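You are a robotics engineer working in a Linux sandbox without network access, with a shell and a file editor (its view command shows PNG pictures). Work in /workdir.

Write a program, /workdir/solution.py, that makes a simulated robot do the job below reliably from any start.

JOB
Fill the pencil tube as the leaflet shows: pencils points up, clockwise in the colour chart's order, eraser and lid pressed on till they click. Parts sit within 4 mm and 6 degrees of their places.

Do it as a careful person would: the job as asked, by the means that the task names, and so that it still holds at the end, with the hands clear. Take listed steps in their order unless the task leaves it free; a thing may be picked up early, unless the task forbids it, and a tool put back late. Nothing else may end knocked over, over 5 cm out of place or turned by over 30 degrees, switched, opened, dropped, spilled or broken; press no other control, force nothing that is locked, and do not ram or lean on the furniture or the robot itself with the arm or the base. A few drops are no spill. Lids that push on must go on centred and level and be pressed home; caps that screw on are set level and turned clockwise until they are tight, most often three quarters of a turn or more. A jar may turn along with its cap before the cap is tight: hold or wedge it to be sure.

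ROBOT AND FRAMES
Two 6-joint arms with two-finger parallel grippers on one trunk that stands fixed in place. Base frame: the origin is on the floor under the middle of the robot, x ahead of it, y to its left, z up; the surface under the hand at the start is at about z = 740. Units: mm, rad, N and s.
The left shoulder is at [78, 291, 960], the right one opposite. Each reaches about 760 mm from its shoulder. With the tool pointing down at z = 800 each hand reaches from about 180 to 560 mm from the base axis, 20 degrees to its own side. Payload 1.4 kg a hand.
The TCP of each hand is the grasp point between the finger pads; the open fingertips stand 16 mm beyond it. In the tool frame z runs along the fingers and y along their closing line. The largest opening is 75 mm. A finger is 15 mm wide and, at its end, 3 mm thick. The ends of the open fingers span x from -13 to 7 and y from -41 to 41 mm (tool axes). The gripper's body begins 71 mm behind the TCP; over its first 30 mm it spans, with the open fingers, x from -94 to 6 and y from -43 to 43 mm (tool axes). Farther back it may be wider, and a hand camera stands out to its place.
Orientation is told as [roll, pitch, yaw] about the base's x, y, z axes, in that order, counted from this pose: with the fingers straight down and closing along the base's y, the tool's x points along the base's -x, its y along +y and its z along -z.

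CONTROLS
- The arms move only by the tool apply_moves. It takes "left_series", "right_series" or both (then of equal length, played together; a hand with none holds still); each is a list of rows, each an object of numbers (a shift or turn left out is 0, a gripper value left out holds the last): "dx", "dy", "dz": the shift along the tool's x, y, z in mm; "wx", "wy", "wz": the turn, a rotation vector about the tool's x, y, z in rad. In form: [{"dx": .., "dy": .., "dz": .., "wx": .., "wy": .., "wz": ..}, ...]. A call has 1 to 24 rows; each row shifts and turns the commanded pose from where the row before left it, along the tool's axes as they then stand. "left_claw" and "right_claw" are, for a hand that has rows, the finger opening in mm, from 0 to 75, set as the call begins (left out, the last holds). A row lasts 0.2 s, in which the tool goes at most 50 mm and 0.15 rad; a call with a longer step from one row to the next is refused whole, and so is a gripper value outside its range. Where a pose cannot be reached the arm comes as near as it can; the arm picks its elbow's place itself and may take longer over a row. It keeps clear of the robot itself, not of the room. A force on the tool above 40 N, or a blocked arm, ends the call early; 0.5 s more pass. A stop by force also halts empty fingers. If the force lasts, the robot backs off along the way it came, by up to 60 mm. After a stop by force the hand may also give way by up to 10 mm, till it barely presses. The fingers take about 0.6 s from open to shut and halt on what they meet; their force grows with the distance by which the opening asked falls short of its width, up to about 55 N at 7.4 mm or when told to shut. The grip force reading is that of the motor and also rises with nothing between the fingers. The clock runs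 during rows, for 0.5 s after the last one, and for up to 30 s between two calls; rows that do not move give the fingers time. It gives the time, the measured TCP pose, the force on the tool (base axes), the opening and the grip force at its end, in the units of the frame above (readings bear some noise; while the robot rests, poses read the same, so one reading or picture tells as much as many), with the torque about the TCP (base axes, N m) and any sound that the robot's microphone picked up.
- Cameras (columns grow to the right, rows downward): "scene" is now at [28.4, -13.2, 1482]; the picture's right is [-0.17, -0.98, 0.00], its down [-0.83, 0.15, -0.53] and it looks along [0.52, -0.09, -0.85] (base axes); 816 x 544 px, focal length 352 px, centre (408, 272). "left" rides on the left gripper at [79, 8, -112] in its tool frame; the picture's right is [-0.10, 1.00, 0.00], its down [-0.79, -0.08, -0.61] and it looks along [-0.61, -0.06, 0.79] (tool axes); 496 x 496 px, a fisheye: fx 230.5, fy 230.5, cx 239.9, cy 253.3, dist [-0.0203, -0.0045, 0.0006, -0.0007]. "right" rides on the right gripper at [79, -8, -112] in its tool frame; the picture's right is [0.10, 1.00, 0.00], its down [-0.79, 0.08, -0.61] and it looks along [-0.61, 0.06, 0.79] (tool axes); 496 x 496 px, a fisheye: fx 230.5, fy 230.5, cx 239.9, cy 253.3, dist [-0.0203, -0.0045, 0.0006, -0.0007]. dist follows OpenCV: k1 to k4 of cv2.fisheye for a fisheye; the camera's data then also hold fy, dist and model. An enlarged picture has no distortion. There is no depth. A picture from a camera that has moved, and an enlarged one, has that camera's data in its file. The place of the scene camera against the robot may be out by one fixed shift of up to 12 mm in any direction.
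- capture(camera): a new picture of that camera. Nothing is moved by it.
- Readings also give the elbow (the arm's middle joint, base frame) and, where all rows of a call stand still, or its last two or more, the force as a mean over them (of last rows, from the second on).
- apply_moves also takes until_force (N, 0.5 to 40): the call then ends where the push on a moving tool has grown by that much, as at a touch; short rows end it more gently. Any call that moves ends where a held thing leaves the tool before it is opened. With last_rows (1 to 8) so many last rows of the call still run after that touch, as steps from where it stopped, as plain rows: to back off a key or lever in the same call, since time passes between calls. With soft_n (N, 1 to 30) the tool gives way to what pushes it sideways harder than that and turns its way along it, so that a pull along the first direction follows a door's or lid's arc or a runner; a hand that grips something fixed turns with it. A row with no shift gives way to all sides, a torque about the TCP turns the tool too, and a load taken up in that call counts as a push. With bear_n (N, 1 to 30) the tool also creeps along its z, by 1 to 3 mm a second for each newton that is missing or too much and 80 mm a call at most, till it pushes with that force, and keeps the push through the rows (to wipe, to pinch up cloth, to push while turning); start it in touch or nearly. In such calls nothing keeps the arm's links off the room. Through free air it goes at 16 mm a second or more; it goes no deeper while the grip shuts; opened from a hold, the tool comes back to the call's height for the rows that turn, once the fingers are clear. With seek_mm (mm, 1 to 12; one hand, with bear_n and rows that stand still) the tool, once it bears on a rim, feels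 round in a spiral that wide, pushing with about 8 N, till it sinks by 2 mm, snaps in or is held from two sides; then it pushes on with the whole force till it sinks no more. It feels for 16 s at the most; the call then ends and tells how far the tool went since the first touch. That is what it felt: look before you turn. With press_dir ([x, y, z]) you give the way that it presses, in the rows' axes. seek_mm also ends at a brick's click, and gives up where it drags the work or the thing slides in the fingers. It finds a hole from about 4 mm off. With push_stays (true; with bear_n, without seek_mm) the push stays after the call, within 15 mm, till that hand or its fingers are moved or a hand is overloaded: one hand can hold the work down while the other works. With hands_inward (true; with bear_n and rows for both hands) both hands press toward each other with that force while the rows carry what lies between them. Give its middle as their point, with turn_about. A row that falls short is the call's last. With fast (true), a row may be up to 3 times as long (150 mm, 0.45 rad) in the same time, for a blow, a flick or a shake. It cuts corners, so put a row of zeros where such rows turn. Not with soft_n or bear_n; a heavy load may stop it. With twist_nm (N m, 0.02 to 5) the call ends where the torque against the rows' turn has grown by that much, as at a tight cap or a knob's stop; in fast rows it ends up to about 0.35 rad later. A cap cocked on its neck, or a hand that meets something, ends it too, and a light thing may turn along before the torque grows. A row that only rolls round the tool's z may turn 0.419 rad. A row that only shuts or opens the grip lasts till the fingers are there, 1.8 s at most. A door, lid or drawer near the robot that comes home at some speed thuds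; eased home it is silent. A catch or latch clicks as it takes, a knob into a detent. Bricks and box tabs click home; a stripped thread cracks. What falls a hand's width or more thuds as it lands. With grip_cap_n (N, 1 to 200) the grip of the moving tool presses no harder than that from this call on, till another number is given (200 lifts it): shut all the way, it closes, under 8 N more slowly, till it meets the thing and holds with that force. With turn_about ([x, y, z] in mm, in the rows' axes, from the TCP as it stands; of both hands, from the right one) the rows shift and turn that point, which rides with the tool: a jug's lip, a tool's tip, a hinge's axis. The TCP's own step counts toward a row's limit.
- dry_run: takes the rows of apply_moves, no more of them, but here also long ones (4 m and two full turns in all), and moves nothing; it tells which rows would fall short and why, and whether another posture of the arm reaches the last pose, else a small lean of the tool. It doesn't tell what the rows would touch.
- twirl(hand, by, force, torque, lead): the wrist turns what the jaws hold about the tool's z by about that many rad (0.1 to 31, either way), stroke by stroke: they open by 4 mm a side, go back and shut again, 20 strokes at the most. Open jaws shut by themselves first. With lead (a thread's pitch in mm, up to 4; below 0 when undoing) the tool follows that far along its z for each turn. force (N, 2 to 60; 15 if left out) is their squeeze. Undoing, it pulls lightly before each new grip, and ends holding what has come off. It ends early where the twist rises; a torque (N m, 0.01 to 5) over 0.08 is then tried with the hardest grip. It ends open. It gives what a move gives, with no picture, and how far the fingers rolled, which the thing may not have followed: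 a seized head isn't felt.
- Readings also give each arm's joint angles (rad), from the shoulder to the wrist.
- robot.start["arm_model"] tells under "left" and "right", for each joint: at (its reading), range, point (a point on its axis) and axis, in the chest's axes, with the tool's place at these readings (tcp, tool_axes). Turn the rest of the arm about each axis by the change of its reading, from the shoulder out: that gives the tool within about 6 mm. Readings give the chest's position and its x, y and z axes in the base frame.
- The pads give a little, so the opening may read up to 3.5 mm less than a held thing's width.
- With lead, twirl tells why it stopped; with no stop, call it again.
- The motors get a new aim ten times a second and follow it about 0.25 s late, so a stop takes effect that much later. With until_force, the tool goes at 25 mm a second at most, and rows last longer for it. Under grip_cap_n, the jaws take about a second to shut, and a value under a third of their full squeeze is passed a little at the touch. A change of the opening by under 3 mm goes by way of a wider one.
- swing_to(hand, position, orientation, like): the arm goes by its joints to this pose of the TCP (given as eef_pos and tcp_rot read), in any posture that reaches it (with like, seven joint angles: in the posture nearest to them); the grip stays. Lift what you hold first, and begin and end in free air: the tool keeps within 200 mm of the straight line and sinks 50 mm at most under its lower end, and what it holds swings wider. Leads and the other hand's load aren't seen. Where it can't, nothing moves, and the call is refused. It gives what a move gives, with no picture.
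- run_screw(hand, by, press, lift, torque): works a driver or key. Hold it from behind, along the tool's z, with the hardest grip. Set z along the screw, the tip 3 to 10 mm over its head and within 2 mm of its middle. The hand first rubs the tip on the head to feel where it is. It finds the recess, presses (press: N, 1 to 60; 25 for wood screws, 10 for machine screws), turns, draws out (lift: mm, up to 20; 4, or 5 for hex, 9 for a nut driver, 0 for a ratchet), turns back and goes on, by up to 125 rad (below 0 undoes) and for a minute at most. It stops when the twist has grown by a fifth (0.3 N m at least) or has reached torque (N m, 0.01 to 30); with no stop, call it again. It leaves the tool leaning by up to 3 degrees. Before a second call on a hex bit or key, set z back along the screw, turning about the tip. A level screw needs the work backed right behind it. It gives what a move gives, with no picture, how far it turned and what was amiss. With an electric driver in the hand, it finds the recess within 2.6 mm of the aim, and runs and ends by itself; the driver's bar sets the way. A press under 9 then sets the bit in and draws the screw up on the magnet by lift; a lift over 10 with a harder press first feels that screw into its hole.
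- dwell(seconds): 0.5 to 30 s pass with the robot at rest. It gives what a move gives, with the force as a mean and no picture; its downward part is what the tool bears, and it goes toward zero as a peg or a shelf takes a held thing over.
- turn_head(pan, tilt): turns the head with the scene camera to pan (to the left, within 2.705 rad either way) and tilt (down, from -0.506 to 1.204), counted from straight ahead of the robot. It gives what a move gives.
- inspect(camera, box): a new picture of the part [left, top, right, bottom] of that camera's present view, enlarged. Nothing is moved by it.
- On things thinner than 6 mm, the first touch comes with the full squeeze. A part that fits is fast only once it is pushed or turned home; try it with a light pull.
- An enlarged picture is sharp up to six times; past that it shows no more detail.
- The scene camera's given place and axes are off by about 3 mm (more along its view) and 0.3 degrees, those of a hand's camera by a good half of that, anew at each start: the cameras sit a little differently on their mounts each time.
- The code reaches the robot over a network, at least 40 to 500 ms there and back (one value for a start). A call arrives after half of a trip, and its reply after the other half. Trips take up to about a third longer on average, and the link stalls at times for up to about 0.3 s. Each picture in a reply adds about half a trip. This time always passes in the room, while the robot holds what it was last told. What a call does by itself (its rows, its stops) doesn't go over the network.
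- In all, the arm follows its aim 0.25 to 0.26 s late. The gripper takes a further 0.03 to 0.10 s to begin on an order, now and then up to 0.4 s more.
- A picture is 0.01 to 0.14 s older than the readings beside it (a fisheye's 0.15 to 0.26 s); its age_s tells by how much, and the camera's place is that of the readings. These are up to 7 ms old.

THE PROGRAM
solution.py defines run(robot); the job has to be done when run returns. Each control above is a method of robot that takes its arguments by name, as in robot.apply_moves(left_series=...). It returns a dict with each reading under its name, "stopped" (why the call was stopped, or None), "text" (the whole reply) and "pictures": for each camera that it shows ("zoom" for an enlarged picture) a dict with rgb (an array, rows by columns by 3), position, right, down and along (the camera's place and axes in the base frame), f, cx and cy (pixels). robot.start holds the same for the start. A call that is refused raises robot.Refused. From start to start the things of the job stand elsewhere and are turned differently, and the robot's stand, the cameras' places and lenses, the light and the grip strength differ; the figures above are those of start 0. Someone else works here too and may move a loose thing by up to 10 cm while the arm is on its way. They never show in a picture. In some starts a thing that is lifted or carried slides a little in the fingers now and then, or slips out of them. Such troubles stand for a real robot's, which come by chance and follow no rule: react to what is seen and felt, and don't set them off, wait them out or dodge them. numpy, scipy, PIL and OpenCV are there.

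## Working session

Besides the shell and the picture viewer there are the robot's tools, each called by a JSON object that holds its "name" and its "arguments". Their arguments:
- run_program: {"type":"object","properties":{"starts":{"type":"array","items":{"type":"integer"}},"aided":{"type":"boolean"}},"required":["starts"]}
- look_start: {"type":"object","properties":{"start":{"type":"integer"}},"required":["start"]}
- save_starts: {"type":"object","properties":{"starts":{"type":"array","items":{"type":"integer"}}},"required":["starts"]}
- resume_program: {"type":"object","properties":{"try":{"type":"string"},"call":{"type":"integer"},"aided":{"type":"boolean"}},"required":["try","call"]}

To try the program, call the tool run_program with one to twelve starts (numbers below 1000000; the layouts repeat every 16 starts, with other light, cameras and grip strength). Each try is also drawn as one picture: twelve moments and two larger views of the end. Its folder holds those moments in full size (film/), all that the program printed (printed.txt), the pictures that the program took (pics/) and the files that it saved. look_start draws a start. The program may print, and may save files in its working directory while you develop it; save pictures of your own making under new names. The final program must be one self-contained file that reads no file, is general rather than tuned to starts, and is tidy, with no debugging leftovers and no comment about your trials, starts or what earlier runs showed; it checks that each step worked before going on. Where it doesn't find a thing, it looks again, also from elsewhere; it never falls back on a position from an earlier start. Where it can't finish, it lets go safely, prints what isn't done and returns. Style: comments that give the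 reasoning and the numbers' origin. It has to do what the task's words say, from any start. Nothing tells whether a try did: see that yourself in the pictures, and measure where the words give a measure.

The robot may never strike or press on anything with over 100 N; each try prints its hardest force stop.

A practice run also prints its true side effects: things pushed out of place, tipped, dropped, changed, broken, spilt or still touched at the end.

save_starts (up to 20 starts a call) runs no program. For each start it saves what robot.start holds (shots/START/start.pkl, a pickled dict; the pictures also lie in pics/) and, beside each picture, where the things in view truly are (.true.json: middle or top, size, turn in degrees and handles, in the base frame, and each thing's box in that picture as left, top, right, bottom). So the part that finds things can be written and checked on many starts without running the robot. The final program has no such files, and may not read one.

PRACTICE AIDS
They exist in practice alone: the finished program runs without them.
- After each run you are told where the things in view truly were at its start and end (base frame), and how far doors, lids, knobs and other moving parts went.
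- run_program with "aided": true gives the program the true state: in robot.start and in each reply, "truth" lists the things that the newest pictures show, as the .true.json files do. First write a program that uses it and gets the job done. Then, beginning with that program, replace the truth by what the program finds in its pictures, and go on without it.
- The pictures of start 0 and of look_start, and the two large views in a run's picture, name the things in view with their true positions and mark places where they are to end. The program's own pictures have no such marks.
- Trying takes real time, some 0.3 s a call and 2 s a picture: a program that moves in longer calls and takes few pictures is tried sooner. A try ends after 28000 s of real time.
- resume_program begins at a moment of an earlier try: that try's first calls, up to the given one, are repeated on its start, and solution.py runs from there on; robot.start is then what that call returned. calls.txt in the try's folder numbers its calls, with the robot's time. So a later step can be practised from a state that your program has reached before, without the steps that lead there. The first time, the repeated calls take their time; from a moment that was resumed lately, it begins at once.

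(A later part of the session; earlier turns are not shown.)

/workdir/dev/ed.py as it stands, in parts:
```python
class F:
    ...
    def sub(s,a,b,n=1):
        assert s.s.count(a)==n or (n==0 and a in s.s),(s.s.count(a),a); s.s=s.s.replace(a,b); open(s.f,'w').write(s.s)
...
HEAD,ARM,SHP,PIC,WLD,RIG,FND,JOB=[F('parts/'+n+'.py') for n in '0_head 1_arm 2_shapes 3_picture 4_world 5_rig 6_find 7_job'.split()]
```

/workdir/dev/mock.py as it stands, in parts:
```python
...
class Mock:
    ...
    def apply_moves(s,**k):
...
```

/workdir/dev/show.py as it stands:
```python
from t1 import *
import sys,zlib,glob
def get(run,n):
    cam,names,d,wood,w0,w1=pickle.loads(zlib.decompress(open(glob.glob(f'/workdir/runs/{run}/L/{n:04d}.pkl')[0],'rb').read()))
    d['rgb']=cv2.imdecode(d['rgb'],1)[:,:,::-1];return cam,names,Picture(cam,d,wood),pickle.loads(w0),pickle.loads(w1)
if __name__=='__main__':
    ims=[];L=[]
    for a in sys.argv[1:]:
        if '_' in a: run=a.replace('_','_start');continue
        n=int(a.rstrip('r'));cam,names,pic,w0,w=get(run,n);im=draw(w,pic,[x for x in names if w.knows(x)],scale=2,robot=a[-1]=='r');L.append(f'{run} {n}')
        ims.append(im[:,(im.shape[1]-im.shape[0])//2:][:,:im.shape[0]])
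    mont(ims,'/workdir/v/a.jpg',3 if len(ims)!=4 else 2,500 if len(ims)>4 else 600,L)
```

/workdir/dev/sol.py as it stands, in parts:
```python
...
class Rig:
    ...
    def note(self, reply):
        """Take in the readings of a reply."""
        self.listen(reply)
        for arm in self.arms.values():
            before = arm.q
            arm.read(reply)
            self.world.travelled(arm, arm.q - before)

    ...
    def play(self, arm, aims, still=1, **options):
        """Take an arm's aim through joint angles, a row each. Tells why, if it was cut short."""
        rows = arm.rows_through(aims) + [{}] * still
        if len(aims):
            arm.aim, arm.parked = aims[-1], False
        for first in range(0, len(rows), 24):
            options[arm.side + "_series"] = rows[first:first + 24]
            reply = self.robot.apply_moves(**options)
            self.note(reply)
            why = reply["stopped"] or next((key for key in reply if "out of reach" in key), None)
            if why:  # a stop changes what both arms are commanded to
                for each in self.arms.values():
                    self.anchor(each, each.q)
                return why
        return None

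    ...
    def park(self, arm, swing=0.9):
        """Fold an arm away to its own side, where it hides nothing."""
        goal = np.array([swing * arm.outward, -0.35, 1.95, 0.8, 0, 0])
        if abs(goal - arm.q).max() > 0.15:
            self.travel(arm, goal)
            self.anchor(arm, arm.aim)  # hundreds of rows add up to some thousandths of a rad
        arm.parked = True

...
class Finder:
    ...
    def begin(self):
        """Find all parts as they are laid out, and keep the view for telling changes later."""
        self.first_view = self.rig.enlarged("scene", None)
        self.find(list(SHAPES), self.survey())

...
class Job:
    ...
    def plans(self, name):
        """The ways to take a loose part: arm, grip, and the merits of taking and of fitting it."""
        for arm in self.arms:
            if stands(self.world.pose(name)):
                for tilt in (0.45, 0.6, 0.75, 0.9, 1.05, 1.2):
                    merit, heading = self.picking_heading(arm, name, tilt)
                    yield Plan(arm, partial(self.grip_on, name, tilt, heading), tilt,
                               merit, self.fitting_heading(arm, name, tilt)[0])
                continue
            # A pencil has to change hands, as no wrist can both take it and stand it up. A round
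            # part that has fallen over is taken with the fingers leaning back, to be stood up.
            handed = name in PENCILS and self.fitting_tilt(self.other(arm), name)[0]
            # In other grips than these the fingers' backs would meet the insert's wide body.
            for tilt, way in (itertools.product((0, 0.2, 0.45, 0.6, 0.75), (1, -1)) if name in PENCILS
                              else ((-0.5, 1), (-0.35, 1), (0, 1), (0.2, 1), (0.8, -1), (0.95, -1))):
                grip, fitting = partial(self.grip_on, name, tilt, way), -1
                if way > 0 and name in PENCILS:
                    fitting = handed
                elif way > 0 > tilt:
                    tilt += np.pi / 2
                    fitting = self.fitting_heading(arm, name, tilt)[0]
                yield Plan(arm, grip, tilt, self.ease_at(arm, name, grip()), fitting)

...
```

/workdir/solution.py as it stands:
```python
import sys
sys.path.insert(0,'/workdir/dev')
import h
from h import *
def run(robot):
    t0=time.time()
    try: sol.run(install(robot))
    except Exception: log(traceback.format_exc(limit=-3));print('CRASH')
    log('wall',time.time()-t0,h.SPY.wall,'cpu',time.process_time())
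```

```bash
cd /workdir/dev; export OMP_NUM_THREADS=1; cat > e1.py <<'E'
from ed import *
JOB.sub('''        for arm in self.arms:
            self.rig.park(arm)
        self.finder.begin()
''','''        for arm in self.arms:
            with suppress(Setback):  # what it hides then is searched for when its turn comes
                self.rig.park(arm)
        self.finder.begin()
''')
RIG.sub('''            reply = self.robot.apply_moves(**options)
            self.note(reply)
            why = reply["stopped"] or next((key for key in reply if "out of reach" in key), None)
''','''            try:
                reply = self.robot.apply_moves(**options)
                self.note(reply)
                why = reply["stopped"] or next((key for key in reply if "out of reach" in key), None)
            except self.robot.Refused as refusal:
                why = f"refused ({refusal})"
''')
E
PYTHONPATH=. python3 e1.py; ./build.sh; awk 'length>108' sol.py; cat droptest.py; cat parts/2_shapes.py parts/3_picture.py
```

```text
import sys
sys.path.insert(0,'/workdir/dev')
import h
from h import *
def run(robot,which=('tube','insert','eraser','lid'),pencils=()):
    t0=time.time();todo=set(which);spy=install(robot);rng=np.random.default_rng(int(robot.start['left_eef_pos'][0]*10))
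    o=Job.persist;Job.persist=lambda s,k:o(s,k) if k in pencils or k not in PENCILS else True
    play=Rig.play
    def p(s,arm,aims,*a,**k):
        if arm.holds in todo and len(aims)>5:
            todo.discard(arm.holds);n=int(rng.integers(1,max(2,len(aims)*.5)));log('DROP',arm.holds,n,len(aims))
            play(s,arm,aims[:n],0);play(s,arm,aims[n:n+3],2,**{arm.side+'_claw':75});log('dropped at',s.tool(arm)[:3,3]);play(s,arm,aims[n+3:n+6],2)
            return 'test drop'
        return play(s,arm,aims,*a,**k)
    Rig.play=p
    try: sol.run(spy)
    except Exception: log(traceback.format_exc(limit=-3));print('CRASH')
    log('wall',time.time()-t0,h.SPY.wall,'cpu',time.process_time())

# ------------------------------------------------------------------ the parts

Outline = namedtuple("Outline", "points tangents outward spins")
SMOOTH, LINE = 0, 1  # a profile's corner shows only against the background, or always


class Shape:
    """A part that is round about its z axis, with z = 0 at its foot.

    profiles: runs of (radius, height, SMOOTH or LINE), outward along the underside, then up
    shells:   (inner radius, outer radius, foot, top) of what is solid and cannot be seen through
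    clear:    further shells, which can be seen through
    paints:   (colour, points that show this colour from any side)
    marks:    circles (middle, radius) off the axis, which tell how the part is turned
    loose_edge: by how much the true outline may be wider or narrower all round
    pitch:    the distance between the points on long flanks
    """

    def __init__(self, profiles, shells, paints, clear=(), marks=(), loose_edge=0.03, pitch=12):
        self.profiles = [np.array(profile, float) for profile in profiles]
        self.shells = np.array(shells, float)
        self.paints = [(colour, np.array(points, float)) for colour, points in paints]
        self.marks, self.loose_edge, self.pitch = marks, loose_edge, pitch
        self.solids = np.array([*shells, *clear], float)
        self.radius, self.height = self.solids[:, 1].max(), self.solids[:, 3].max()
        self.skin = np.vstack([circle(outer, z, int(outer / 2) + 3) for _, outer, foot, top in self.solids
                               for z in np.linspace(foot, top, int((top - foot) // 15) + 2)])

    def outline(self, eye):
        """Points on the lines that the part shows to an eye at this place, hidden or not."""
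        rows = [row for profile in self.profiles for row in self.profile_lines(profile, eye)]
        for middle, radius in self.marks:
            if unit(eye - middle)[2] > 0.15:  # edge on, any straight line would pass for them
                rows += [(middle + radius * out, np.cross(Z, out), ZERO, middle) for out in circle(1, 0, 8)]
        return Outline(*np.array(rows).transpose(1, 0, 2))

    def profile_lines(self, profile, eye):
        toward, distance = unit(eye * [1, 1, 0]), np.hypot(*eye[:2])
        sideways = np.cross(Z, toward)
        corners = profile[:, :2]
        normals = unit(np.diff(corners, axis=0)[:, ::-1] * [1, -1])
        # A band of the surface faces the eye where slope * cos(angle from the eye's side) > least.
        slope = normals[:, 0] * distance
        least = normals[:, 0] * corners[:-1, 0] - normals[:, 1] * (eye[2] - corners[:-1, 1])
        for k in np.flatnonzero(abs(least) < slope):  # bands that turn away: straight flanks
            cosine, run = least[k] / slope[k], corners[k + 1] - corners[k]
            length = np.linalg.norm(run)
            count = int(min(length / 1.5, 4 + length / self.pitch))
            for side in (1, -1):
                out = toward * cosine + sideways * side * np.sqrt(1 - cosine ** 2)
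                for r, z in corners[k] + run * (np.arange(count)[:, None] + 0.5) / max(count, 1):
                    yield (out * r + Z * z, unit(out * run[0] + Z * run[1]),
                           out * normals[k, 0] + Z * normals[k, 1], ZERO)
        for k, (r, z, kind) in enumerate(profile[1:-1]):  # corners: arcs, with more points on wide ones
            count = 2 * int(4 * np.sqrt(r))
            angles = 2 * np.pi * (np.arange(count) + 0.5) / count
            before, after = slope[k:k + 2, None] * np.cos(angles) > least[k:k + 2, None]
            brink, normal = before != after, unit(normals[k] + normals[k + 1])
            outs = np.outer(np.cos(angles), toward) + np.outer(np.sin(angles), sideways)
            rounds = np.outer(np.cos(angles), sideways) - np.outer(np.sin(angles), toward)
            for i in np.flatnonzero(brink | (before & (kind == LINE))):
                yield outs[i] * r + Z * z, rounds[i], (outs[i] * normal[0] + Z * normal[1]) * brink[i], ZERO

    def hides(self, points, eye, margin):
        """Which points (own axes) lie behind the part, grown by margin, as seen from eye."""
        inner, outer, foot, top = (self.shells + margin * np.array([-1, 1, -1, 1])).T[:, :, None]
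        ray = eye - points
        rise = np.where(abs(ray[:, 2]) < 1e-6, 1e-6, ray[:, 2])
        first, last = np.sort(np.clip((np.array([foot, top]) - points[:, 2]) / rise, 0, 1), axis=0)
        nearest = -(points[:, :2] * ray[:, :2]).sum(1) / ((ray[:, :2] ** 2).sum(1) + 1e-9)
        at_first, at_last, at_nearest = (np.linalg.norm(points[:, :2] + t[..., None] * ray[:, :2], axis=-1)
                                         for t in (first, last, np.clip(nearest, first, last)))
        return ((last > first) & (at_nearest < outer) & (np.maximum(at_first, at_last) > inner)).any(0)

    def distance(self, points):
        """The least distance of points (own axes) from the part, taken as solid."""
        _, outer, foot, top = self.solids.T[:, :, None]
        beside = np.hypot(points[:, 0], points[:, 1]) - outer
        beyond = np.maximum(foot - points[:, 2], points[:, 2] - top)
        return np.hypot(np.maximum(beside, 0), np.maximum(beyond, 0)).min()


def on_axis(*heights):
    return [(0, 0, z) for z in heights]


# Colours as red, green and blue over those of the table's wood in the same camera, which
# takes out the light and the camera's cast. All sizes were measured in enlarged pictures.
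COLOURS = {"red": (0.9, 0.31, 0.34), "orange": (1.1, 0.69, 0.31), "yellow": (1.12, 1.1, 0.27),
           "green": (0.31, 0.85, 0.51), "teal": (0.21, 0.9, 1.18), "blue": (0.27, 0.47, 1.35),
           "purple": (0.54, 0.39, 1.1), "pink": (1.1, 0.73, 1.24), "brown": (0.52, 0.4, 0.34),
           "black": (0.23, 0.27, 0.31), "stone": (0.64, 0.8, 1.05), "card": (0.98, 0.65, 0.26),
           "ivory": (0.97, 1.09, 1.3), "rubber": (0.59, 1.05, 1.02), "cedar": (1.05, 1.05, 1.03),
           "wood": (1.0, 1.0, 1.0)}
# Clockwise from above, as the colour chart prints them and as steps 5 to 7 of the leaflet list them.
PENCILS = ("red", "orange", "yellow", "green", "teal", "blue", "purple", "pink", "brown", "black")
STANDING = (0.8, 0.72, 0.63)  # an upright pencil gets less light, and more of it from the wood
HOLES = circle(18.6, 79.8, 10)  # the holes' mouths in the insert, anticlockwise

SHAPES = {
    "holder": Shape([[(0, 0, SMOOTH), (57.5, 0, SMOOTH), (57.5, 26.1, SMOOTH), (56.3, 28.9, SMOOTH),
                      (53.5, 30, SMOOTH), (30.7, 30, LINE), (29.9, 27, SMOOTH), (29.9, 9.4, LINE),
                      (0, 9.4, SMOOTH)]],
                    [(30.7, 57.5, 0, 27), (30.7, 55, 27, 30)], [("stone", circle(44, 30, 12))]),
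    "tube": Shape([[(0, 0, SMOOTH), (28.6, 0, SMOOTH), (28.6, 62.6, LINE), (28.6, 65.6, LINE),
                    (28.6, 68, SMOOTH), (27.0, 68, SMOOTH), (27.0, 88, SMOOTH), (25.6, 88, LINE),
                    (25.6, 2, SMOOTH)]],
                  [(25.6, 28.6, 0, 68), (25.6, 27.0, 68, 88), (0, 25.6, 0, 2)],
                  [("card", circle(26.6, 80, 12))]),
    "insert": Shape([[(0, 0, SMOOTH), (24.8, 0, SMOOTH), (24.8, 79.8, LINE), (6.05, 79.8, SMOOTH),
                      (6.05, 104, SMOOTH), (2.6, 104, SMOOTH), (2.6, 111, SMOOTH), (1.6, 112, SMOOTH),
                      (0, 112, SMOOTH)]],
                    [(0, 24.8, 0, 79.8), (0, 6.05, 79.8, 104), (0, 2.6, 104, 112)],
                    [("ivory", on_axis(10, 20, 30, 40, 85, 92, 99))],
                    marks=[(hole, 5.55) for hole in HOLES]),
    "eraser": Shape([[(2.6, 1.5, SMOOTH), (3.8, 0, LINE), (7.7, 0, SMOOTH), (8.5, 0.8, SMOOTH),
                      (8.5, 21.5, SMOOTH), (7.8, 23.3, SMOOTH), (6.0, 24, SMOOTH), (0, 24, SMOOTH)]],
                    [(0, 8.5, 0, 22), (0, 7, 22, 24)], [("rubber", on_axis(2, 7, 12, 17, 22))]),
    "lid": Shape([[(27.3, 0.4, SMOOTH), (29.2, 0.4, SMOOTH), (29.2, 5.3, LINE), (29.2, 6, SMOOTH)],
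                  [(29.3, 113, SMOOTH), (29.3, 114, LINE), (29.3, 122, SMOOTH), (25.4, 122, LINE),
                   (25.4, 120, SMOOTH)]],
                 [(27.3, 29.2, 0.4, 5.3), (25.4, 29.3, 114, 122)], [("card", circle(27.3, 120, 12))],
                 clear=[(27.3, 29.3, 5.3, 114)]),
}
# A pencil is six-sided, 7 mm over the flats and 8 over the corners, so its flanks are loose.
# Its paint is sampled across its width, or the edge of a facet could pass for a flank.
SHAFT = np.tile(circle(2.6, 0, 5), (5, 1)) + on_axis(*np.linspace(4, 148, 25))
SHAPES.update({
    name: Shape([[(0, 0, SMOOTH), (2.8, 0, SMOOTH), (3.7, 0.9, SMOOTH), (3.7, 156.8, LINE),
                  (0.4, 175, SMOOTH), (0, 175, SMOOTH)]],
                [(0, 3.8, 0, 157), (0, 0.5, 157, 175)],
                [(name, SHAFT), ("cedar", on_axis(162, 166))],
                loose_edge=0.25, pitch=7) for name in PENCILS})


# ------------------------------------------------------------------ pictures

DIRECTIONS = 8  # edge directions that are told apart in the coarse search


def colour_features(tint):
    """Hue and brightness of colours, scaled so that shading moves them by about 1."""
    total = tint.sum(-1, keepdims=True) + 0.05
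    return np.concatenate([tint / total / 0.07, np.log(total) / 0.6], axis=-1)


class Picture:
    """One picture, with its lens and the maps that the outline search reads."""

    def __init__(self, camera, data, wood=None):
        self.camera = camera
        self.pose = from_axes(data["position"], data["right"], data["down"], data["along"])
        self.pose = from_twist(twist_of(self.pose))  # the axes come rounded: square them up
        self.focal, self.centre = data["f"], np.array([data["cx"], data["cy"]])
        self.fisheye = data["dist"] if data.get("model") == "fisheye" else None
        self.rgb = data["rgb"].astype(np.float32)
        self.size = np.array(self.rgb.shape[1::-1])
        self.wood = self.wood_colour() if wood is None else wood
        self.likenesses = {}

    def project(self, points):
        """Pixels of points given in the camera's axes."""
        across, depth = points[..., :2], np.maximum(points[..., 2:], 1)
        if self.fisheye is None:
            return across * (self.focal / depth) + self.centre
        radius = np.linalg.norm(across, axis=-1, keepdims=True) + 1e-9
        angle = np.arctan2(radius, depth)
        bent = angle * np.polyval([*self.fisheye[::-1], 1], angle ** 2)
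        return across * (self.focal * bent / radius) + self.centre

    def cells(self, points):
        """Columns and rows of the pixels nearest to points given in the camera's axes."""
        pixels = np.moveaxis(self.project(points), -1, 0)
        return [np.clip(values + 0.5, 0, size - 1).astype(int) for values, size in zip(pixels, self.size)]

    def like(self, colour, points):
        """0 to 1 for points in the camera's axes: how like this colour the picture is there."""
        x, y = self.cells(points)
        return self.likeness(colour)[y, x] / 255

    def share(self, pencil, points):
        """The share of points (camera's axes) whose colour is more like this pencil's than any other's."""
        x, y = self.cells(points)
        chart = colour_features(np.array([COLOURS[name] for name in PENCILS]) * STANDING)
        nearest = np.linalg.norm(self.features[y, x][:, None] - chart, axis=-1).argmin(1)
        return np.mean(nearest == PENCILS.index(pencil))

    def shows(self, points, border=4):
        """Which points (camera's axes) fall into the picture; a fisheye ends 61 degrees out."""
        pixels = self.project(points)
        inside = ((pixels > border) & (pixels < self.size - 1 - border)).all(-1)
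        return inside & (unit(points)[..., 2] > np.cos(np.radians(61)))

    def sample(self, pixels):
        return cv2.remap(self.rgb, pixels.astype(np.float32), None, cv2.INTER_LINEAR,
                         borderMode=cv2.BORDER_REPLICATE)

    def wood_colour(self):
        """The usual colour among the warm, moderately saturated spots of the table in view."""
        spots = carry(inverse(self.pose), table_grid(10))
        colours = self.sample(self.project(spots[self.shows(spots)])[None])[0] + 1
        steps = -np.diff(np.log(colours), axis=1)
        return np.median(colours[((steps > 0.1) & (steps < 0.65)).all(1)], axis=0)

    @cached_property
    def features(self):
        return colour_features(cv2.GaussianBlur(self.rgb, (0, 0), 0.6) / self.wood)

    def likeness(self, colour):
        """Map of how like this colour the pixels are, 0 to 255."""
        if colour not in self.likenesses:
            gap = self.features - colour_features(np.float32(COLOURS[colour]))
            squares = np.einsum("ijk,ijk->ij", gap, gap)
            self.likenesses[colour] = (255 * np.exp(-0.5 * squares)).astype(np.uint8)
        return self.likenesses[colour]

    @cached_property
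    def edge_maps(self):
        """For each direction, a map of how clearly an edge runs that way, 0 to 255."""
        smooth = cv2.GaussianBlur(self.rgb, (0, 0), 0.8)
        dx, dy = (cv2.Sobel(smooth, -1, *order, scale=1 / 8) for order in ((1, 0), (0, 1)))
        xx, yy, xy = (np.einsum("ijk,ijk->ij", a, b) for a, b in ((dx, dx), (dy, dy), (dx, dy)))
        scale = 1 / (xx + yy + self.faint ** 2)
        plus, cross = (xx - yy) * scale, 2 * xy * scale  # the gradient's doubled angle
        doubled = 2 * np.pi * np.arange(DIRECTIONS) / DIRECTIONS
        return [cv2.addWeighted(plus, 400 * np.cos(a), cross, 400 * np.sin(a), -145, dtype=cv2.CV_8U)
                for a in doubled]

    @property
    def faint(self):
        """The gradient (levels per pixel) that the wood's grain and the noise reach."""
        return 0.018 * self.wood.mean()

    def edges_near(self, pixels, normals, reach):
        """For each pixel the offset along its normal to the likeliest edge, and its clearness."""
        offsets = np.arange(-np.ceil(reach) - 2, np.ceil(reach) + 2.1, 0.5)
        line = pixels[:, None] + offsets[:, None] * normals[:, None]
        tangents = (normals[:, ::-1] * [1, -1])[:, None]
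        strip = np.mean([self.sample(line + k * tangents) for k in (-1.5, 0, 1.5)], axis=0)
        slope = 2 * np.linalg.norm(gaussian_filter1d(strip, 1.4, axis=1, order=1), axis=2)
        before, here, after = slope[:, :-2], slope[:, 1:-1], slope[:, 2:]
        peak = (here >= before) & (here > after) & (abs(offsets[1:-1]) <= reach)
        best = np.argmax(peak * here * np.exp(-(offsets[1:-1] / reach) ** 2), axis=1)
        peak, before, here, after = (a[np.arange(len(best)), best] for a in (peak, before, here, after))
        between_samples = 0.25 * (before - after) / np.minimum(before - 2 * here + after, -1e-6)
        return ((offsets[1:-1][best] + between_samples) * peak,
                peak * here ** 2 / (here ** 2 + self.faint ** 2))


def table_grid(step):
    """Spots on the table wherever an arm could work, out to 780 mm from a shoulder."""
    x, y = np.meshgrid(np.arange(230, 800, step), np.arange(-720, 560, step))
    spots = np.column_stack([x.ravel(), y.ravel(), np.full(x.size, TABLE)])
    return spots[np.hypot(spots[:, 0] - 60, abs(spots[:, 1]) - 300) < 780]


def point_motions(outline):
    """How each outline point moves with a twist of its part; turning a round part moves none."""
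    motions = np.zeros((len(outline.points), 3, 6))
    motions[:, :, :3] = np.eye(3)
    for k, (axis, arms) in enumerate(zip((X, Y, Z), (outline.points, outline.points, outline.spins))):
        motions[:, :, 3 + k] = np.cross(axis, arms)
    return motions


def in_picture(picture, pose, outline):
    """Pixels and unit normals of an outline, and the normal shifts per twist and per swelling."""
    points = carry(pose, outline.points)
    pixels = picture.project(points)
    per_mm = np.dstack([picture.project(points + 0.1 * axis) - pixels for axis in pose[:3, :3].T]) / 0.1
    normals = unit(np.einsum("nij,nj->ni", per_mm, outline.tangents))[:, ::-1] * [1, -1]
    across = np.einsum("ni,nij->nj", normals, per_mm)
    swelling = np.sign((across * outline.outward).sum(1)) * np.linalg.norm(across, axis=1)
    return pixels, normals, np.einsum("nj,njk->nk", across, point_motions(outline)), swelling


def pencil_foot(picture, pose, seen):
    """Where a pencil's own colour ends: pixels per twist and pixels missing. None if it is not plain.

    The flanks fit as well at any length, and the foot's outline is lost among other edges.
    """
    eye, heights = inverse(pose)[:3, 3], np.arange(-40, 60, 0.5)
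    aside = unit(np.cross(Z, eye))
    # Three lines run on the pencil and two beside it.
    lines = np.outer(heights, Z) + np.outer((-2, 0, 2, -6.5, 6.5), aside)[:, None]
    # What comes within 7 mm of the axis, as the insert under the foot does, hides none of the pencil.
    plain = np.all([seen(line + 7 * unit(eye)) for line in lines[:3]], axis=0)
    plain = binary_erosion(plain, iterations=6)
    body = plain & (heights > 10)
    if body.sum() < 16:
        return None
    colours = colour_features(picture.sample(picture.project(carry(pose, lines))) / picture.wood)
    own = np.median(colours[:3, body], axis=1, keepdims=True)
    # Along a pencil the colour strays by 0.6 at most; what lies beyond it differs by 1.2 or more.
    votes = np.clip(2 - np.median(np.linalg.norm(colours[:3] - own, axis=-1), axis=0) / 0.45, -1, 1)
    alike = np.linalg.norm(colours[3:] - own[1], axis=-1).max(0) < 0.9  # a ground of the same colour
    sums = np.cumsum(votes * plain * ~(alike & (votes > 0)))
    end = sums.argmin()
    # A true end is one sharp step, while a shadow on the shaft sets in gently.
    below, above = (colours[:3].take(end + way * np.arange(2, 7), 1, mode="clip").mean(1)
                    for way in (-1, 1))
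    if np.ptp(heights[sums < sums.min() + 5]) > 12 or np.median(np.linalg.norm(above - below, axis=1)) < 1:
        return None
    expected = 0.4 - 2.4 * abs(eye[2]) / np.hypot(*eye[:2])  # seen aslant, the rim reaches past the axis
    slope = in_picture(picture, pose, Outline(*np.array([[Z * expected], [aside], [ZERO], [ZERO]])))[2][0]
    return slope, slope[2] * (heights[end] - expected)


class Template:
    """A part's outline and paint at one pose, to be scored at many poses near it."""

    def __init__(self, picture, pose, outline, paints):
        _, normals, self.shifts, _ = in_picture(picture, pose, outline)
        direction = np.round(np.arctan2(normals[:, 1], normals[:, 0]) * DIRECTIONS / np.pi) % DIRECTIONS
        self.picture = picture
        self.maps = picture.edge_maps + [picture.likeness(colour) for colour, _ in paints]
        self.layers = np.concatenate([direction] + [np.full(len(spots), DIRECTIONS + k)
                                                    for k, (_, spots) in enumerate(paints)]).astype(int)
        points = np.vstack([outline.points] + [spots for _, spots in paints])
        painted = self.layers >= DIRECTIONS
        self.weights = np.where(painted, 0.3 / max(painted.sum(), 1), 0.7 / len(normals)) / 255
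        spins = np.vstack([outline.spins, np.zeros((painted.sum(), 3))])
        self.points = carry(pose, points)
        self.motions = pose[:3, :3] @ point_motions(Outline(points, None, None, spins))

    def scores(self, twists, leeway):
        """0 to 1 for each twist, letting every point miss by up to leeway pixels."""
        moved = self.points + (twists @ self.motions.reshape(-1, 6).T).reshape(len(twists), -1, 3)
        x, y = self.picture.cells(moved)
        left, top = max(x.min() - leeway, 0), max(y.min() - leeway, 0)
        window = np.s_[top:y.max() + leeway + 1, left:x.max() + leeway + 1]
        brush = np.ones((2 * leeway + 1,) * 2, np.uint8)
        maps = np.array([cv2.dilate(layer[window], brush) for layer in self.maps])
        return maps[self.layers, y - top, x - left] @ self.weights

    def search(self, covariance, count=1500):
        """The best twist within a covariance: a swarm of trials, drawn ever closer together."""
        random = np.random.default_rng(0)
        root = np.linalg.cholesky(covariance)
        modes = root @ np.linalg.svd(self.shifts @ root, full_matrices=False)[2].T
        sweep = np.percentile(abs(self.shifts @ modes), 95, axis=0) + 1e-9  # pixels per sigma
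        leeway = 1
        while np.prod(np.maximum(2.5 * sweep / leeway, 1)) > count:
            leeway = int(leeway * 1.3) + 1
        count = int(np.clip(20 * np.prod(np.maximum(2.5 * sweep / leeway, 1)), 200, count))
        trials = 1.4 * random.standard_normal((count, len(sweep)))
        while True:
            merit = self.scores(trials @ modes.T, leeway) - 0.004 * (trials ** 2).sum(1)
            best = trials[np.argsort(-merit)[:count // 12]]
            if leeway == 0:
                return modes @ best[0]
            scatter = np.minimum(0.6 * leeway / sweep, 0.5) * random.standard_normal((11, *best.shape))
            trials, leeway = np.vstack([best, *(best + scatter)]), leeway // 2
```

```bash
cd /workdir/dev; cp -r parts parts_027; cp sol.py sol_027.py; cp droptest.py /workdir/solution.py
```

```text
(no output)
```

{"name": "run_program", "arguments": {"starts": [76,77,78,79], "aided": true}}

```text
start 76: the program ran to its end; ended at 641 s after 292 calls; force stops 0; side effects: none; picture: runs/027_start76/film.png
truly, at the start (base frame, mm): round stone holder middle [500.0, -150.0, 755.0], turned -80.0 degrees; short card tube middle [323.0, -425.0, 784.0], turned -16.0 degrees; ten-hole insert middle [308.0, -122.0, 796.0], turned 134.0 degrees; red drawing pencil middle [520.0, 101.0, 761.0], turned -90.0 degrees; orange drawing pencil middle [520.0, 5.0, 761.0], turned -90.0 degrees; yellow drawing pencil middle [520.0, 173.0, 761.0], turned -90.0 degrees; green drawing pencil middle [520.0, 53.0, 761.0], turned -90.0 degrees; teal drawing pencil middle [520.0, -43.0, 761.0], turned -90.0 degrees; blue drawing pencil middle [520.0, 125.0, 761.0], turned -90.0 degrees; purple drawing pencil middle [520.0, 29.0,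 761.0], turned -90.0 degrees; pink drawing pencil middle [520.0, 149.0, 761.0], turned -90.0 degrees; brown drawing pencil middle [520.0, -19.0, 761.0], turned -90.0 degrees; black drawing pencil middle [520.0, 77.0, 761.0], turned -90.0 degrees; round cap eraser middle [535.0, -499.0, 752.0], turned 116.0 degrees; tall clear lid middle [478.0, -325.0, 807.0], turned -6.0 degrees; pencil tray middle [520.0, 65.0, 750.0], turned -90.0 degrees
truly, at the end (base frame, mm): round stone holder middle [500.0, -150.0, 755.0], turned -80.0 degrees; short card tube middle [396.0, -435.0, 775.0], turned 72.0 degrees; ten-hole insert middle [308.0, -122.0, 796.0], turned 134.0 degrees; red drawing pencil middle [520.0, 101.0, 761.0], turned -90.0 degrees; orange drawing pencil middle [520.0, 5.0, 761.0], turned -90.0 degrees; yellow drawing pencil middle [520.0, 173.0, 761.0], turned -90.0 degrees; green drawing pencil middle [520.0, 53.0, 761.0], turned -90.0 degrees; teal drawing pencil middle [520.0, -43.0, 761.0], turned -90.0 degrees; blue drawing pencil middle [520.0, 125.0, 761.0], turned -90.0 degrees; purple drawing pencil middle [520.0, 29.0, 761.0], turned -90.0 degrees; pink drawing pencil middle [520.0, 149.0, 761.0], turned -90.0 degrees; brown drawing pencil middle [520.0, -19.0, 761.0], turned -90.0 degrees; black drawing pencil middle [520.0, 77.0, 761.0], turned -90.0 degrees; round cap eraser middle [535.0, -499.0, 752.0], turned 116.0 degrees; tall clear lid middle [478.0, -325.0, 807.0], turned -6.0 degrees; teal t-shirt middle [524.0, -720.0, 775.0]
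44 tube: the right arm was stopped: test drop
77 tube: the right camera does not show the tube where it was
111 tube: the right camera does not show the tube where it was
146 tube: the right camera does not show the tube where it was
181 tube: the right camera does not show the tube where it was
216 tube: the right camera does not show the tube where it was
251 tube: the right camera does not show the tube where it was
285 tube: the right camera does not show the tube where it was
292 Not fitted: tube, insert, eraser, red, orange, yellow, green, teal, blue, purple, pink, brown, black, lid

start 77: the program ran to its end; ended at 825 s after 427 calls; force stops 0; side effects: none; picture: runs/027_start77/film.png
truly, at the start (base frame, mm): round stone holder middle [627.0, -152.0, 755.0], turned 5.0 degrees; short card tube middle [519.0, -206.0, 784.0], turned -5.0 degrees; ten-hole insert middle [345.0, -509.0, 796.0], turned -69.0 degrees; red drawing pencil middle [520.0, 101.0, 761.0], turned -90.0 degrees; orange drawing pencil middle [520.0, 5.0, 761.0], turned -90.0 degrees; yellow drawing pencil middle [520.0, 173.0, 761.0], turned -90.0 degrees; green drawing pencil middle [520.0, 53.0, 761.0], turned -90.0 degrees; teal drawing pencil middle [520.0, -43.0, 761.0], turned -90.0 degrees; blue drawing pencil middle [520.0, 125.0, 761.0], turned -90.0 degrees; purple drawing pencil middle [520.0, 29.0, 761.0], turned -90.0 degrees; pink drawing pencil middle [520.0, 149.0, 761.0], turned -90.0 degrees; brown drawing pencil middle [520.0, -19.0, 761.0], turned -90.0 degrees; black drawing pencil middle [520.0, 77.0, 761.0], turned -90.0 degrees; round cap eraser middle [510.0, -147.0, 752.0], turned -128.0 degrees; tall clear lid middle [532.0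, -371.0, 807.0], turned -32.0 degrees; tube tray middle [516.0, -340.0, 747.0], turned -90.0 degrees
truly, at the end (base frame, mm): round stone holder middle [627.0, -152.0, 755.0], turned 5.0 degrees; short card tube middle [628.0, -152.0, 794.0], turned 32.0 degrees; ten-hole insert middle [628.0, -151.0, 810.0], turned -116.0 degrees; red drawing pencil middle [520.0, 101.0, 761.0], turned -90.0 degrees; orange drawing pencil middle [520.0, 5.0, 761.0], turned -90.0 degrees; yellow drawing pencil middle [520.0, 173.0, 761.0], turned -90.0 degrees; green drawing pencil middle [520.0, 53.0, 761.0], turned -90.0 degrees; teal drawing pencil middle [520.0, -43.0, 761.0], turned -90.0 degrees; blue drawing pencil middle [520.0, 125.0, 761.0], turned -90.0 degrees; purple drawing pencil middle [520.0, 29.0, 761.0], turned -90.0 degrees; pink drawing pencil middle [520.0, 149.0, 761.0], turned -90.0 degrees; brown drawing pencil middle [520.0, -19.0, 761.0], turned -90.0 degrees; black drawing pencil middle [520.0, 77.0, 761.0], turned -90.0 degrees; round cap eraser middle [628.0, -151.0, 870.0], turned -112.0 degrees; tall clear lid middle [628.0, -152.0, 879.0], turned -154.0 degrees; teal t-shirt middle [524.0, -720.0, 775.0]
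45 tube: the right arm was stopped: test drop
116 insert: the right arm was stopped: test drop
175 insert: the right arm was stopped: stopped in row 10 (right hand): the held thing left the tool; the commanded pose is now the measured one
254 eraser: the right arm was stopped: test drop
325 lid: the right arm was stopped: test drop
427 The pencil tube is filled and closed.

start 78: the program ran to its end; ended at 310 s after 151 calls; force stops 0; side effects: none; picture: runs/027_start78/film.png
truly, at the start (base frame, mm): round stone holder middle [557.0, -150.0, 755.0], turned -83.0 degrees; short card tube middle [320.0, -299.0, 784.0], turned 123.0 degrees; ten-hole insert middle [600.0, -533.0, 796.0], turned 19.0 degrees; red drawing pencil middle [520.0, 101.0, 761.0], turned -90.0 degrees; orange drawing pencil middle [520.0, 5.0, 761.0], turned -90.0 degrees; yellow drawing pencil middle [520.0, 173.0, 761.0], turned -90.0 degrees; green drawing pencil middle [520.0, 53.0, 761.0], turned -90.0 degrees; teal drawing pencil middle [520.0, -43.0, 761.0], turned -90.0 degrees; blue drawing pencil middle [520.0, 125.0, 761.0], turned -90.0 degrees; purple drawing pencil middle [520.0, 29.0, 761.0], turned -90.0 degrees; pink drawing pencil middle [520.0, 149.0, 761.0], turned -90.0 degrees; brown drawing pencil middle [520.0, -19.0, 761.0], turned -90.0 degrees; black drawing pencil middle [520.0, 77.0, 761.0], turned -90.0 degrees; round cap eraser middle [400.0, -125.0, 752.0], turned -104.0 degrees; tall clear lid middle [456.0, -390.0, 807.0], turned -99.0 degrees; pencil tray middle [520.0, 65.0, 750.0], turned -90.0 degrees
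truly, at the end (base frame, mm): round stone holder middle [557.0, -150.0, 755.0], turned -83.0 degrees; short card tube middle [557.0, -150.0, 794.0], turned -145.0 degrees; ten-hole insert middle [557.0, -340.0, 771.0], turned 134.0 degrees; red drawing pencil middle [520.0, 101.0, 761.0], turned -90.0 degrees; orange drawing pencil middle [520.0, 5.0, 761.0], turned -90.0 degrees; yellow drawing pencil middle [520.0, 173.0, 761.0], turned -90.0 degrees; green drawing pencil middle [520.0, 53.0, 761.0], turned -90.0 degrees; teal drawing pencil middle [520.0, -43.0, 761.0], turned -90.0 degrees; blue drawing pencil middle [520.0, 125.0, 761.0], turned -90.0 degrees; purple drawing pencil middle [520.0, 29.0, 761.0], turned -90.0 degrees; pink drawing pencil middle [520.0, 149.0, 761.0], turned -90.0 degrees; brown drawing pencil middle [520.0, -19.0, 761.0], turned -90.0 degrees; black drawing pencil middle [520.0, 77.0, 761.0], turned -90.0 degrees; round cap eraser middle [400.0, -125.0, 752.0], turned -104.0 degrees; tall clear lid middle [456.0, -390.0, 807.0], turned -99.0 degrees; teal t-shirt middle [524.0, -720.0, 775.0]
42 tube: the right arm was stopped: test drop
62 tube: the right arm found no free way
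64 tube: the right arm found no free way
118 insert: the right arm was stopped: test drop
138 insert: no hand reaches the insert
140 insert: no hand reaches the insert
142 insert: no hand reaches the insert
144 insert: no hand reaches the insert
146 insert: no hand reaches the insert
148 insert: no hand reaches the insert
150 insert: no hand reaches the insert
151 Not fitted: insert, eraser, red, orange, yellow, green, teal, blue, purple, pink, brown, black, lid

start 79: the program ran to its end; ended at 804 s after 453 calls; force stops 0; side effects: none; picture: runs/027_start79/film.png
truly, at the start (base frame, mm): round stone holder middle [505.0, -148.0, 755.0], turned -90.0 degrees; short card tube middle [315.0, -288.0, 784.0], turned -63.0 degrees; ten-hole insert middle [507.0, -340.0, 802.0], turned -171.0 degrees; red drawing pencil middle [544.0, 100.0, 761.0], turned -95.0 degrees; orange drawing pencil middle [536.0, 4.0, 761.0], turned -95.0 degrees; yellow drawing pencil middle [551.0, 172.0, 761.0], turned -95.0 degrees; green drawing pencil middle [540.0, 52.0, 761.0], turned -95.0 degrees; teal drawing pencil middle [531.0, -43.0, 761.0], turned -95.0 degrees; blue drawing pencil middle [546.0, 124.0, 761.0], turned -95.0 degrees; purple drawing pencil middle [538.0, 28.0, 761.0], turned -95.0 degrees; pink drawing pencil middle [548.0, 148.0, 761.0], turned -95.0 degrees; brown drawing pencil middle [533.0, -20.0, 761.0], turned -95.0 degrees; black drawing pencil middle [542.0, 76.0, 761.0], turned -95.0 degrees; round cap eraser middle [411.0, -411.0, 752.0], turned -47.0 degrees; tall clear lid middle [645.0, -267.0, 801.0], turned 102.0 degrees; pencil tray middle [541.0, 64.0, 750.0], turned -95.0 degrees
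truly, at the end (base frame, mm): round stone holder middle [505.0, -148.0, 755.0], turned -90.0 degrees; short card tube middle [505.0, -147.0, 794.0], turned 166.0 degrees; ten-hole insert middle [505.0, -147.0, 810.0], turned -151.0 degrees; red drawing pencil middle [544.0, 100.0, 761.0], turned -95.0 degrees; orange drawing pencil middle [536.0, 4.0, 761.0], turned -95.0 degrees; yellow drawing pencil middle [551.0, 172.0, 761.0], turned -95.0 degrees; green drawing pencil middle [540.0, 52.0, 761.0], turned -95.0 degrees; teal drawing pencil middle [531.0, -43.0, 761.0], turned -95.0 degrees; blue drawing pencil middle [546.0, 124.0, 761.0], turned -95.0 degrees; purple drawing pencil middle [538.0, 28.0, 761.0], turned -95.0 degrees; pink drawing pencil middle [548.0, 148.0, 761.0], turned -95.0 degrees; brown drawing pencil middle [533.0, -20.0, 761.0], turned -95.0 degrees; black drawing pencil middle [542.0, 76.0, 761.0], turned -95.0 degrees; round cap eraser middle [505.0, -147.0, 870.0], turned -14.0 degrees; tall clear lid middle [505.0, -147.0, 879.0], turned -114.0 degrees; teal t-shirt middle [524.0, -720.0, 775.0]
44 tube: the left arm was stopped: test drop
148 insert: the right arm was stopped: test drop
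262 eraser: the right arm was stopped: test drop
341 lid: the right arm was stopped: test drop
453 The pencil tube is filled and closed.
```

```bash
cd /workdir/runs; seg(){ awk -v a=$2 -v b=$3 '$1+0>=a && $1+0<=b' $1/log.txt | cut -c1-165; }; seg 027_start76 44 112 | grep -v " s[lr] "; echo; seg 027_start78 42 140 | grep -v " s[lr] " | grep -v "LOOK.*holder"; seg 027_start77 140 182 | grep -v " s[lr] "
```

```text
44 TRAVEL right t=98.5 to [ 401.6 -289.5  977.9] room 1.23 w74.7 
44 PRINT tube: the right arm was stopped: test drop
44 == recover
45 CLAW right (0, 12) w0.0 grip 0.0 F[-3.1 -0.6 -1.9] 
47 CLAW right (12.0,) w12.1 grip 0.0 F[-2.1  0.3 -0.6] 
50 TRAVEL right t=113.3 to [ 256.5 -528.7 1054.8] room 0.74 w12.1 
52 LOOK scene f1993 holder:q0.82/144 d0.4  T[-6 -7  0]
52 == fit tube
60 CONFIRM tube False g0.91 [ 364.8 -416.7  771.6]
61 CONFIRM tube False g0.77 [ 476.7 -351.3  771.6]
62 CONFIRM tube False g0.82 [ 502.7 -472.9  771.6]
63 CONFIRM tube False g0.61 [ 353.4 -394.1  743. ]
64 CONFIRM tube False g0.61 [ 511.7 -335.5  743. ]
65 CONFIRM tube False g0.55 [ 412. -413.  743.]
66 CONFIRM tube False g0.53 [ 449.6 -434.4  743. ]
67 CONFIRM tube False g0.54 [ 482.4 -450.1  743. ]
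68 TRAVEL left t=145.3 to [ 332.6  398.6 1001.8] room 0.10 w75.1 
70 TRAVEL left t=150.4 to [ 351.7  254.8 1004. ] room 0.10 w75.1 
72 CONFIRM tube False g0.86 [ 375.1 -393.4  771.6]
73 CONFIRM tube True g0.88 [ 348.8 -448.7  768.8]
74 TRAVEL left t=162.4 to [ 247.9  531.4 1030.2] room 0.74 w75.1 
75 == take tube 75
76 TRAVEL right t=167.0 to [ 396.8 -456.4  885. ] room 0.70 w75.0 
77 LOOK right f584 tube:q0.22/130 d22.7  T[ 4 23  4]
77 PRINT tube: the right camera does not show the tube where it was
77 == recover
79 CLAW right (75,) w75.0 grip 0.1 F[-3.5  2.4 -0.4] 
83 TRAVEL right t=175.9 to [ 257.2 -529.6 1057.5] room 0.74 w75.0 
85 LOOK scene f1993 holder:q0.82/144 d0.3  T[-6 -7  0]
85 == fit tube
86 LOOK scene f1986 tube:q0.31/132 d20.5  T[ 4 23  4]
87 LOOK scene f1986 tube:q0.35/132 d24.2  T[ 4 23  4]
95 CONFIRM tube False g0.92 [ 364.6 -416.7  771.6]
96 CONFIRM tube False g0.82 [ 502.7 -472.9  771.6]
97 CONFIRM tube False g0.76 [ 384.8 -424.5  771.6]
98 CONFIRM tube False g0.78 [ 476.7 -351.4  771.6]
99 CONFIRM tube False g0.54 [ 414.7 -418.4  743. ]
100 CONFIRM tube False g0.53 [ 452.4 -434.4  743. ]
101 CONFIRM tube False g0.53 [ 482.4 -450.2  743. ]
102 CONFIRM tube False g0.61 [ 511.5 -335.6  743. ]
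103 TRAVEL left t=219.2 to [323.5 392.  984.2] room 0.10 w75.1 
105 TRAVEL left t=223.8 to [341.1 252.9 988.7] room 0.10 w75.1 
107 CONFIRM tube True g0.88 [ 352.  -448.6  770.1]
108 TRAVEL left t=235.1 to [ 247.9  531.3 1023.7] room 0.74 w75.1 
109 == take tube 75
110 TRAVEL right t=239.4 to [ 401.1 -456.5  888.2] room 0.69 w75.0 
111 LOOK right f601 tube:q0.26/130 d13.8  T[ 1 22  3]
111 PRINT tube: the right camera does not show the tube where it was
111 == recover

42 TRAVEL right t=99.3 to [ 428.2 -232.1  864.2] room 1.02 w74.5 
42 PRINT tube: the right arm was stopped: test drop
42 == recover
43 CLAW right (0, 12) w0.0 grip 17.2 F[-4.1 -0.9 -0.6] 
45 CLAW right (12.0,) w12.2 grip 0.1 F[-1.6 -0.5  0.3] 
49 TRAVEL right t=116.5 to [ 244.7 -550.3 1052.2] room 0.74 w12.2 
51 == fit tube
62 CONFIRM tube True g0.97 [ 351.7 -286.3  741.6]
62 == take tube 75
62 TRAVEL right t=None to [ 244.4 -549.7 1053.1] room 0.62 w12.2  [5.85 times; it has an f, cx and cy of its own: ]
62 PRINT tube: the right arm found no free way
62 == recover
63 == fit tube
64 LOOK scene f2308 tube:q0.86/160 d0.2  T[-4  7 -1]
64 == take tube 75
64 TRAVEL right t=None to [ 244.5 -549.7 1053. ] room 0.62 w12.2  [5.98 times; it has an f, cx and cy of its own: ]
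64 PRINT tube: the right arm found no free way
64 == recover
65 == fit tube
66 LOOK scene f2308 tube:q0.85/160 d0.1  T[-4  7 -1]
66 == take tube 75
67 TRAVEL right t=168.8 to [ 318.  -255.6  895.7] room 0.69 w74.8 
68 LOOK right f728 tube:q0.85/156 d2.3  T[-3  7 -1]
71 LOOK right f679 tube:q0.80/162 d2.3  T[-3  7 -1]
73 LOOK right f629 tube:q0.79/156 d1.3  T[-3  7 -1]
75 LOOK right f586 tube:q0.81/156 d1.2  T[-3  7 -1]
76 CLAW right (0, 12) w55.7 grip 11.0 F[-0.1 -0.3  2.8] 
77 == approach 0.27595229233059443
78 TRAVEL right t=185.6 to [ 555.7 -165.1  841.1] room 1.18 w55.7 
79 LOOK right f485 tube:q0.95/121 d0.4 | [-3.8 -6.8 48.8] lean [15  4] sd [2.9 4.4 3.5] T[-9 14 -7]
84 == insert 0.27595229233059443
88 == sink 0.27595229233059443
94 == release
96 CLAW right (75,) w74.8 grip 0.0 F[-2.1 -0.7  0.8] 
100 TRAVEL right t=213.9 to [ 253.  -547.1 1053.9] room 0.74 w74.8 
102 == fit insert
103 LOOK scene f2308 insert:q0.87/186 d0.6  T[-4 10  0]
103 == take insert 32
104 TRAVEL right t=221.6 to [ 567.7 -523.   945.8] room 0.76 w32.3 
105 LOOK right f682 insert:q0.84/183 d8.8  T[-3 11  0]
108 LOOK right f693 insert:q0.85/180 d0.8  T[-3 10  0]
110 LOOK right f646 insert:q0.81/181 d1.1  T[-3 10  0]
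113 LOOK right f585 insert:q0.86/168 d1.4  T[-3 10  0]
114 CLAW right (0, 25) w10.9 grip 25.2 F[-9.1  3.5  0.2] 
115 == approach 0.876672505625743
117 HEARD thud apply_moves
118 TRAVEL right t=240.7 to [ 538.7 -165.8 1037.4] room 0.66 w74.7 
118 PRINT insert: the right arm was stopped: test drop
118 == recover
119 CLAW right (0, 25) w0.0 grip 6.7 F[5.2 1.2 0.8] 
121 CLAW right (12.0,) w12.1 grip 0.1 F[ 0.1 -1.   0. ] 
125 TRAVEL right t=256.6 to [ 256.2 -547.  1049.1] room 0.74 w12.1 
127 == fit insert
138 CONFIRM insert True g0.91 [ 603.  -310.1  769.6]
138 PRINT insert: no hand reaches the insert
138 == recover
139 == fit insert
140 LOOK scene f2308 insert:q0.81/116 d0.2  T[-6  9  3]
140 PRINT insert: no hand reaches the insert
140 == recover
141 LOOK right f342 insert:q0.92/74 d2.9  T[9 6 0]
142 CLAW right (0, 25) w11.0 grip 23.6 F[-0.8  0.4  3.4] 
143 == set_down
144 TRAVEL right t=326.9 to [ 241.4 -534.6 1045.1] room 0.74 w11.0 
146 LOOK right f230 insert:q0.79/68 d1.7 | [-525.3  -20.3  247.3] lean [   2 -885] sd [33.9  8.2 65.8] T[10  5 -1]
148 TRAVEL right t=353.1 to [305.  -35.  807.3] room 0.52 w11.0 
156 CLAW right (32,) w32.0 grip 0.1 F[-2.2 -2.7  1.3] 
160 TRAVEL right t=372.8 to [ 244.  -539.9 1048.7] room 0.74 w32.0 
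162 LOOK scene f2092 insert:q0.85/88 d4.6  T[8 2 2]
162 == take insert 32
163 TRAVEL right t=379.9 to [334.6 -69.9 816.4] room 0.62 w32.0 
164 LOOK right f465 insert:q0.71/186 d1.1  T[8 2 2]
167 LOOK right f444 insert:q0.73/114 d0.9  T[8 2 2]
170 LOOK right f422 insert:q0.68/118 d1.1  T[8 2 2]
171 CLAW right (0, 25) w11.0 grip 23.5 F[0.  0.1 2.7] 
172 == approach 0.6997756669779542
173 STOPPED stopped in row 10 (right hand): the held thing left the tool; the commanded pose is now the measured one
175 TRAVEL right t=397.1 to [411.2 -55.3 851.3] room 1.07 w0.0 
175 PRINT insert: the right arm was stopped: stopped in row 10 (right hand): the held thing left the tool; the commanded pose is now the measured one
175 == recover
176 CLAW right (0, 25) w0.0 grip 0.1 F[ 0.1 -0.4 -0.7] 
178 CLAW right (12.0,) w12.1 grip 0.0 F[-0.8 -0.4 -0.1] 
182 TRAVEL right t=410.5 to [ 243.7 -538.2 1047. ] room 0.74 w12.1 
```

```bash
cd /workdir/dev; python3 show.py 027_76 60 73 77 86 027_78 138 027_77 170r
```

```text
(no output)
```

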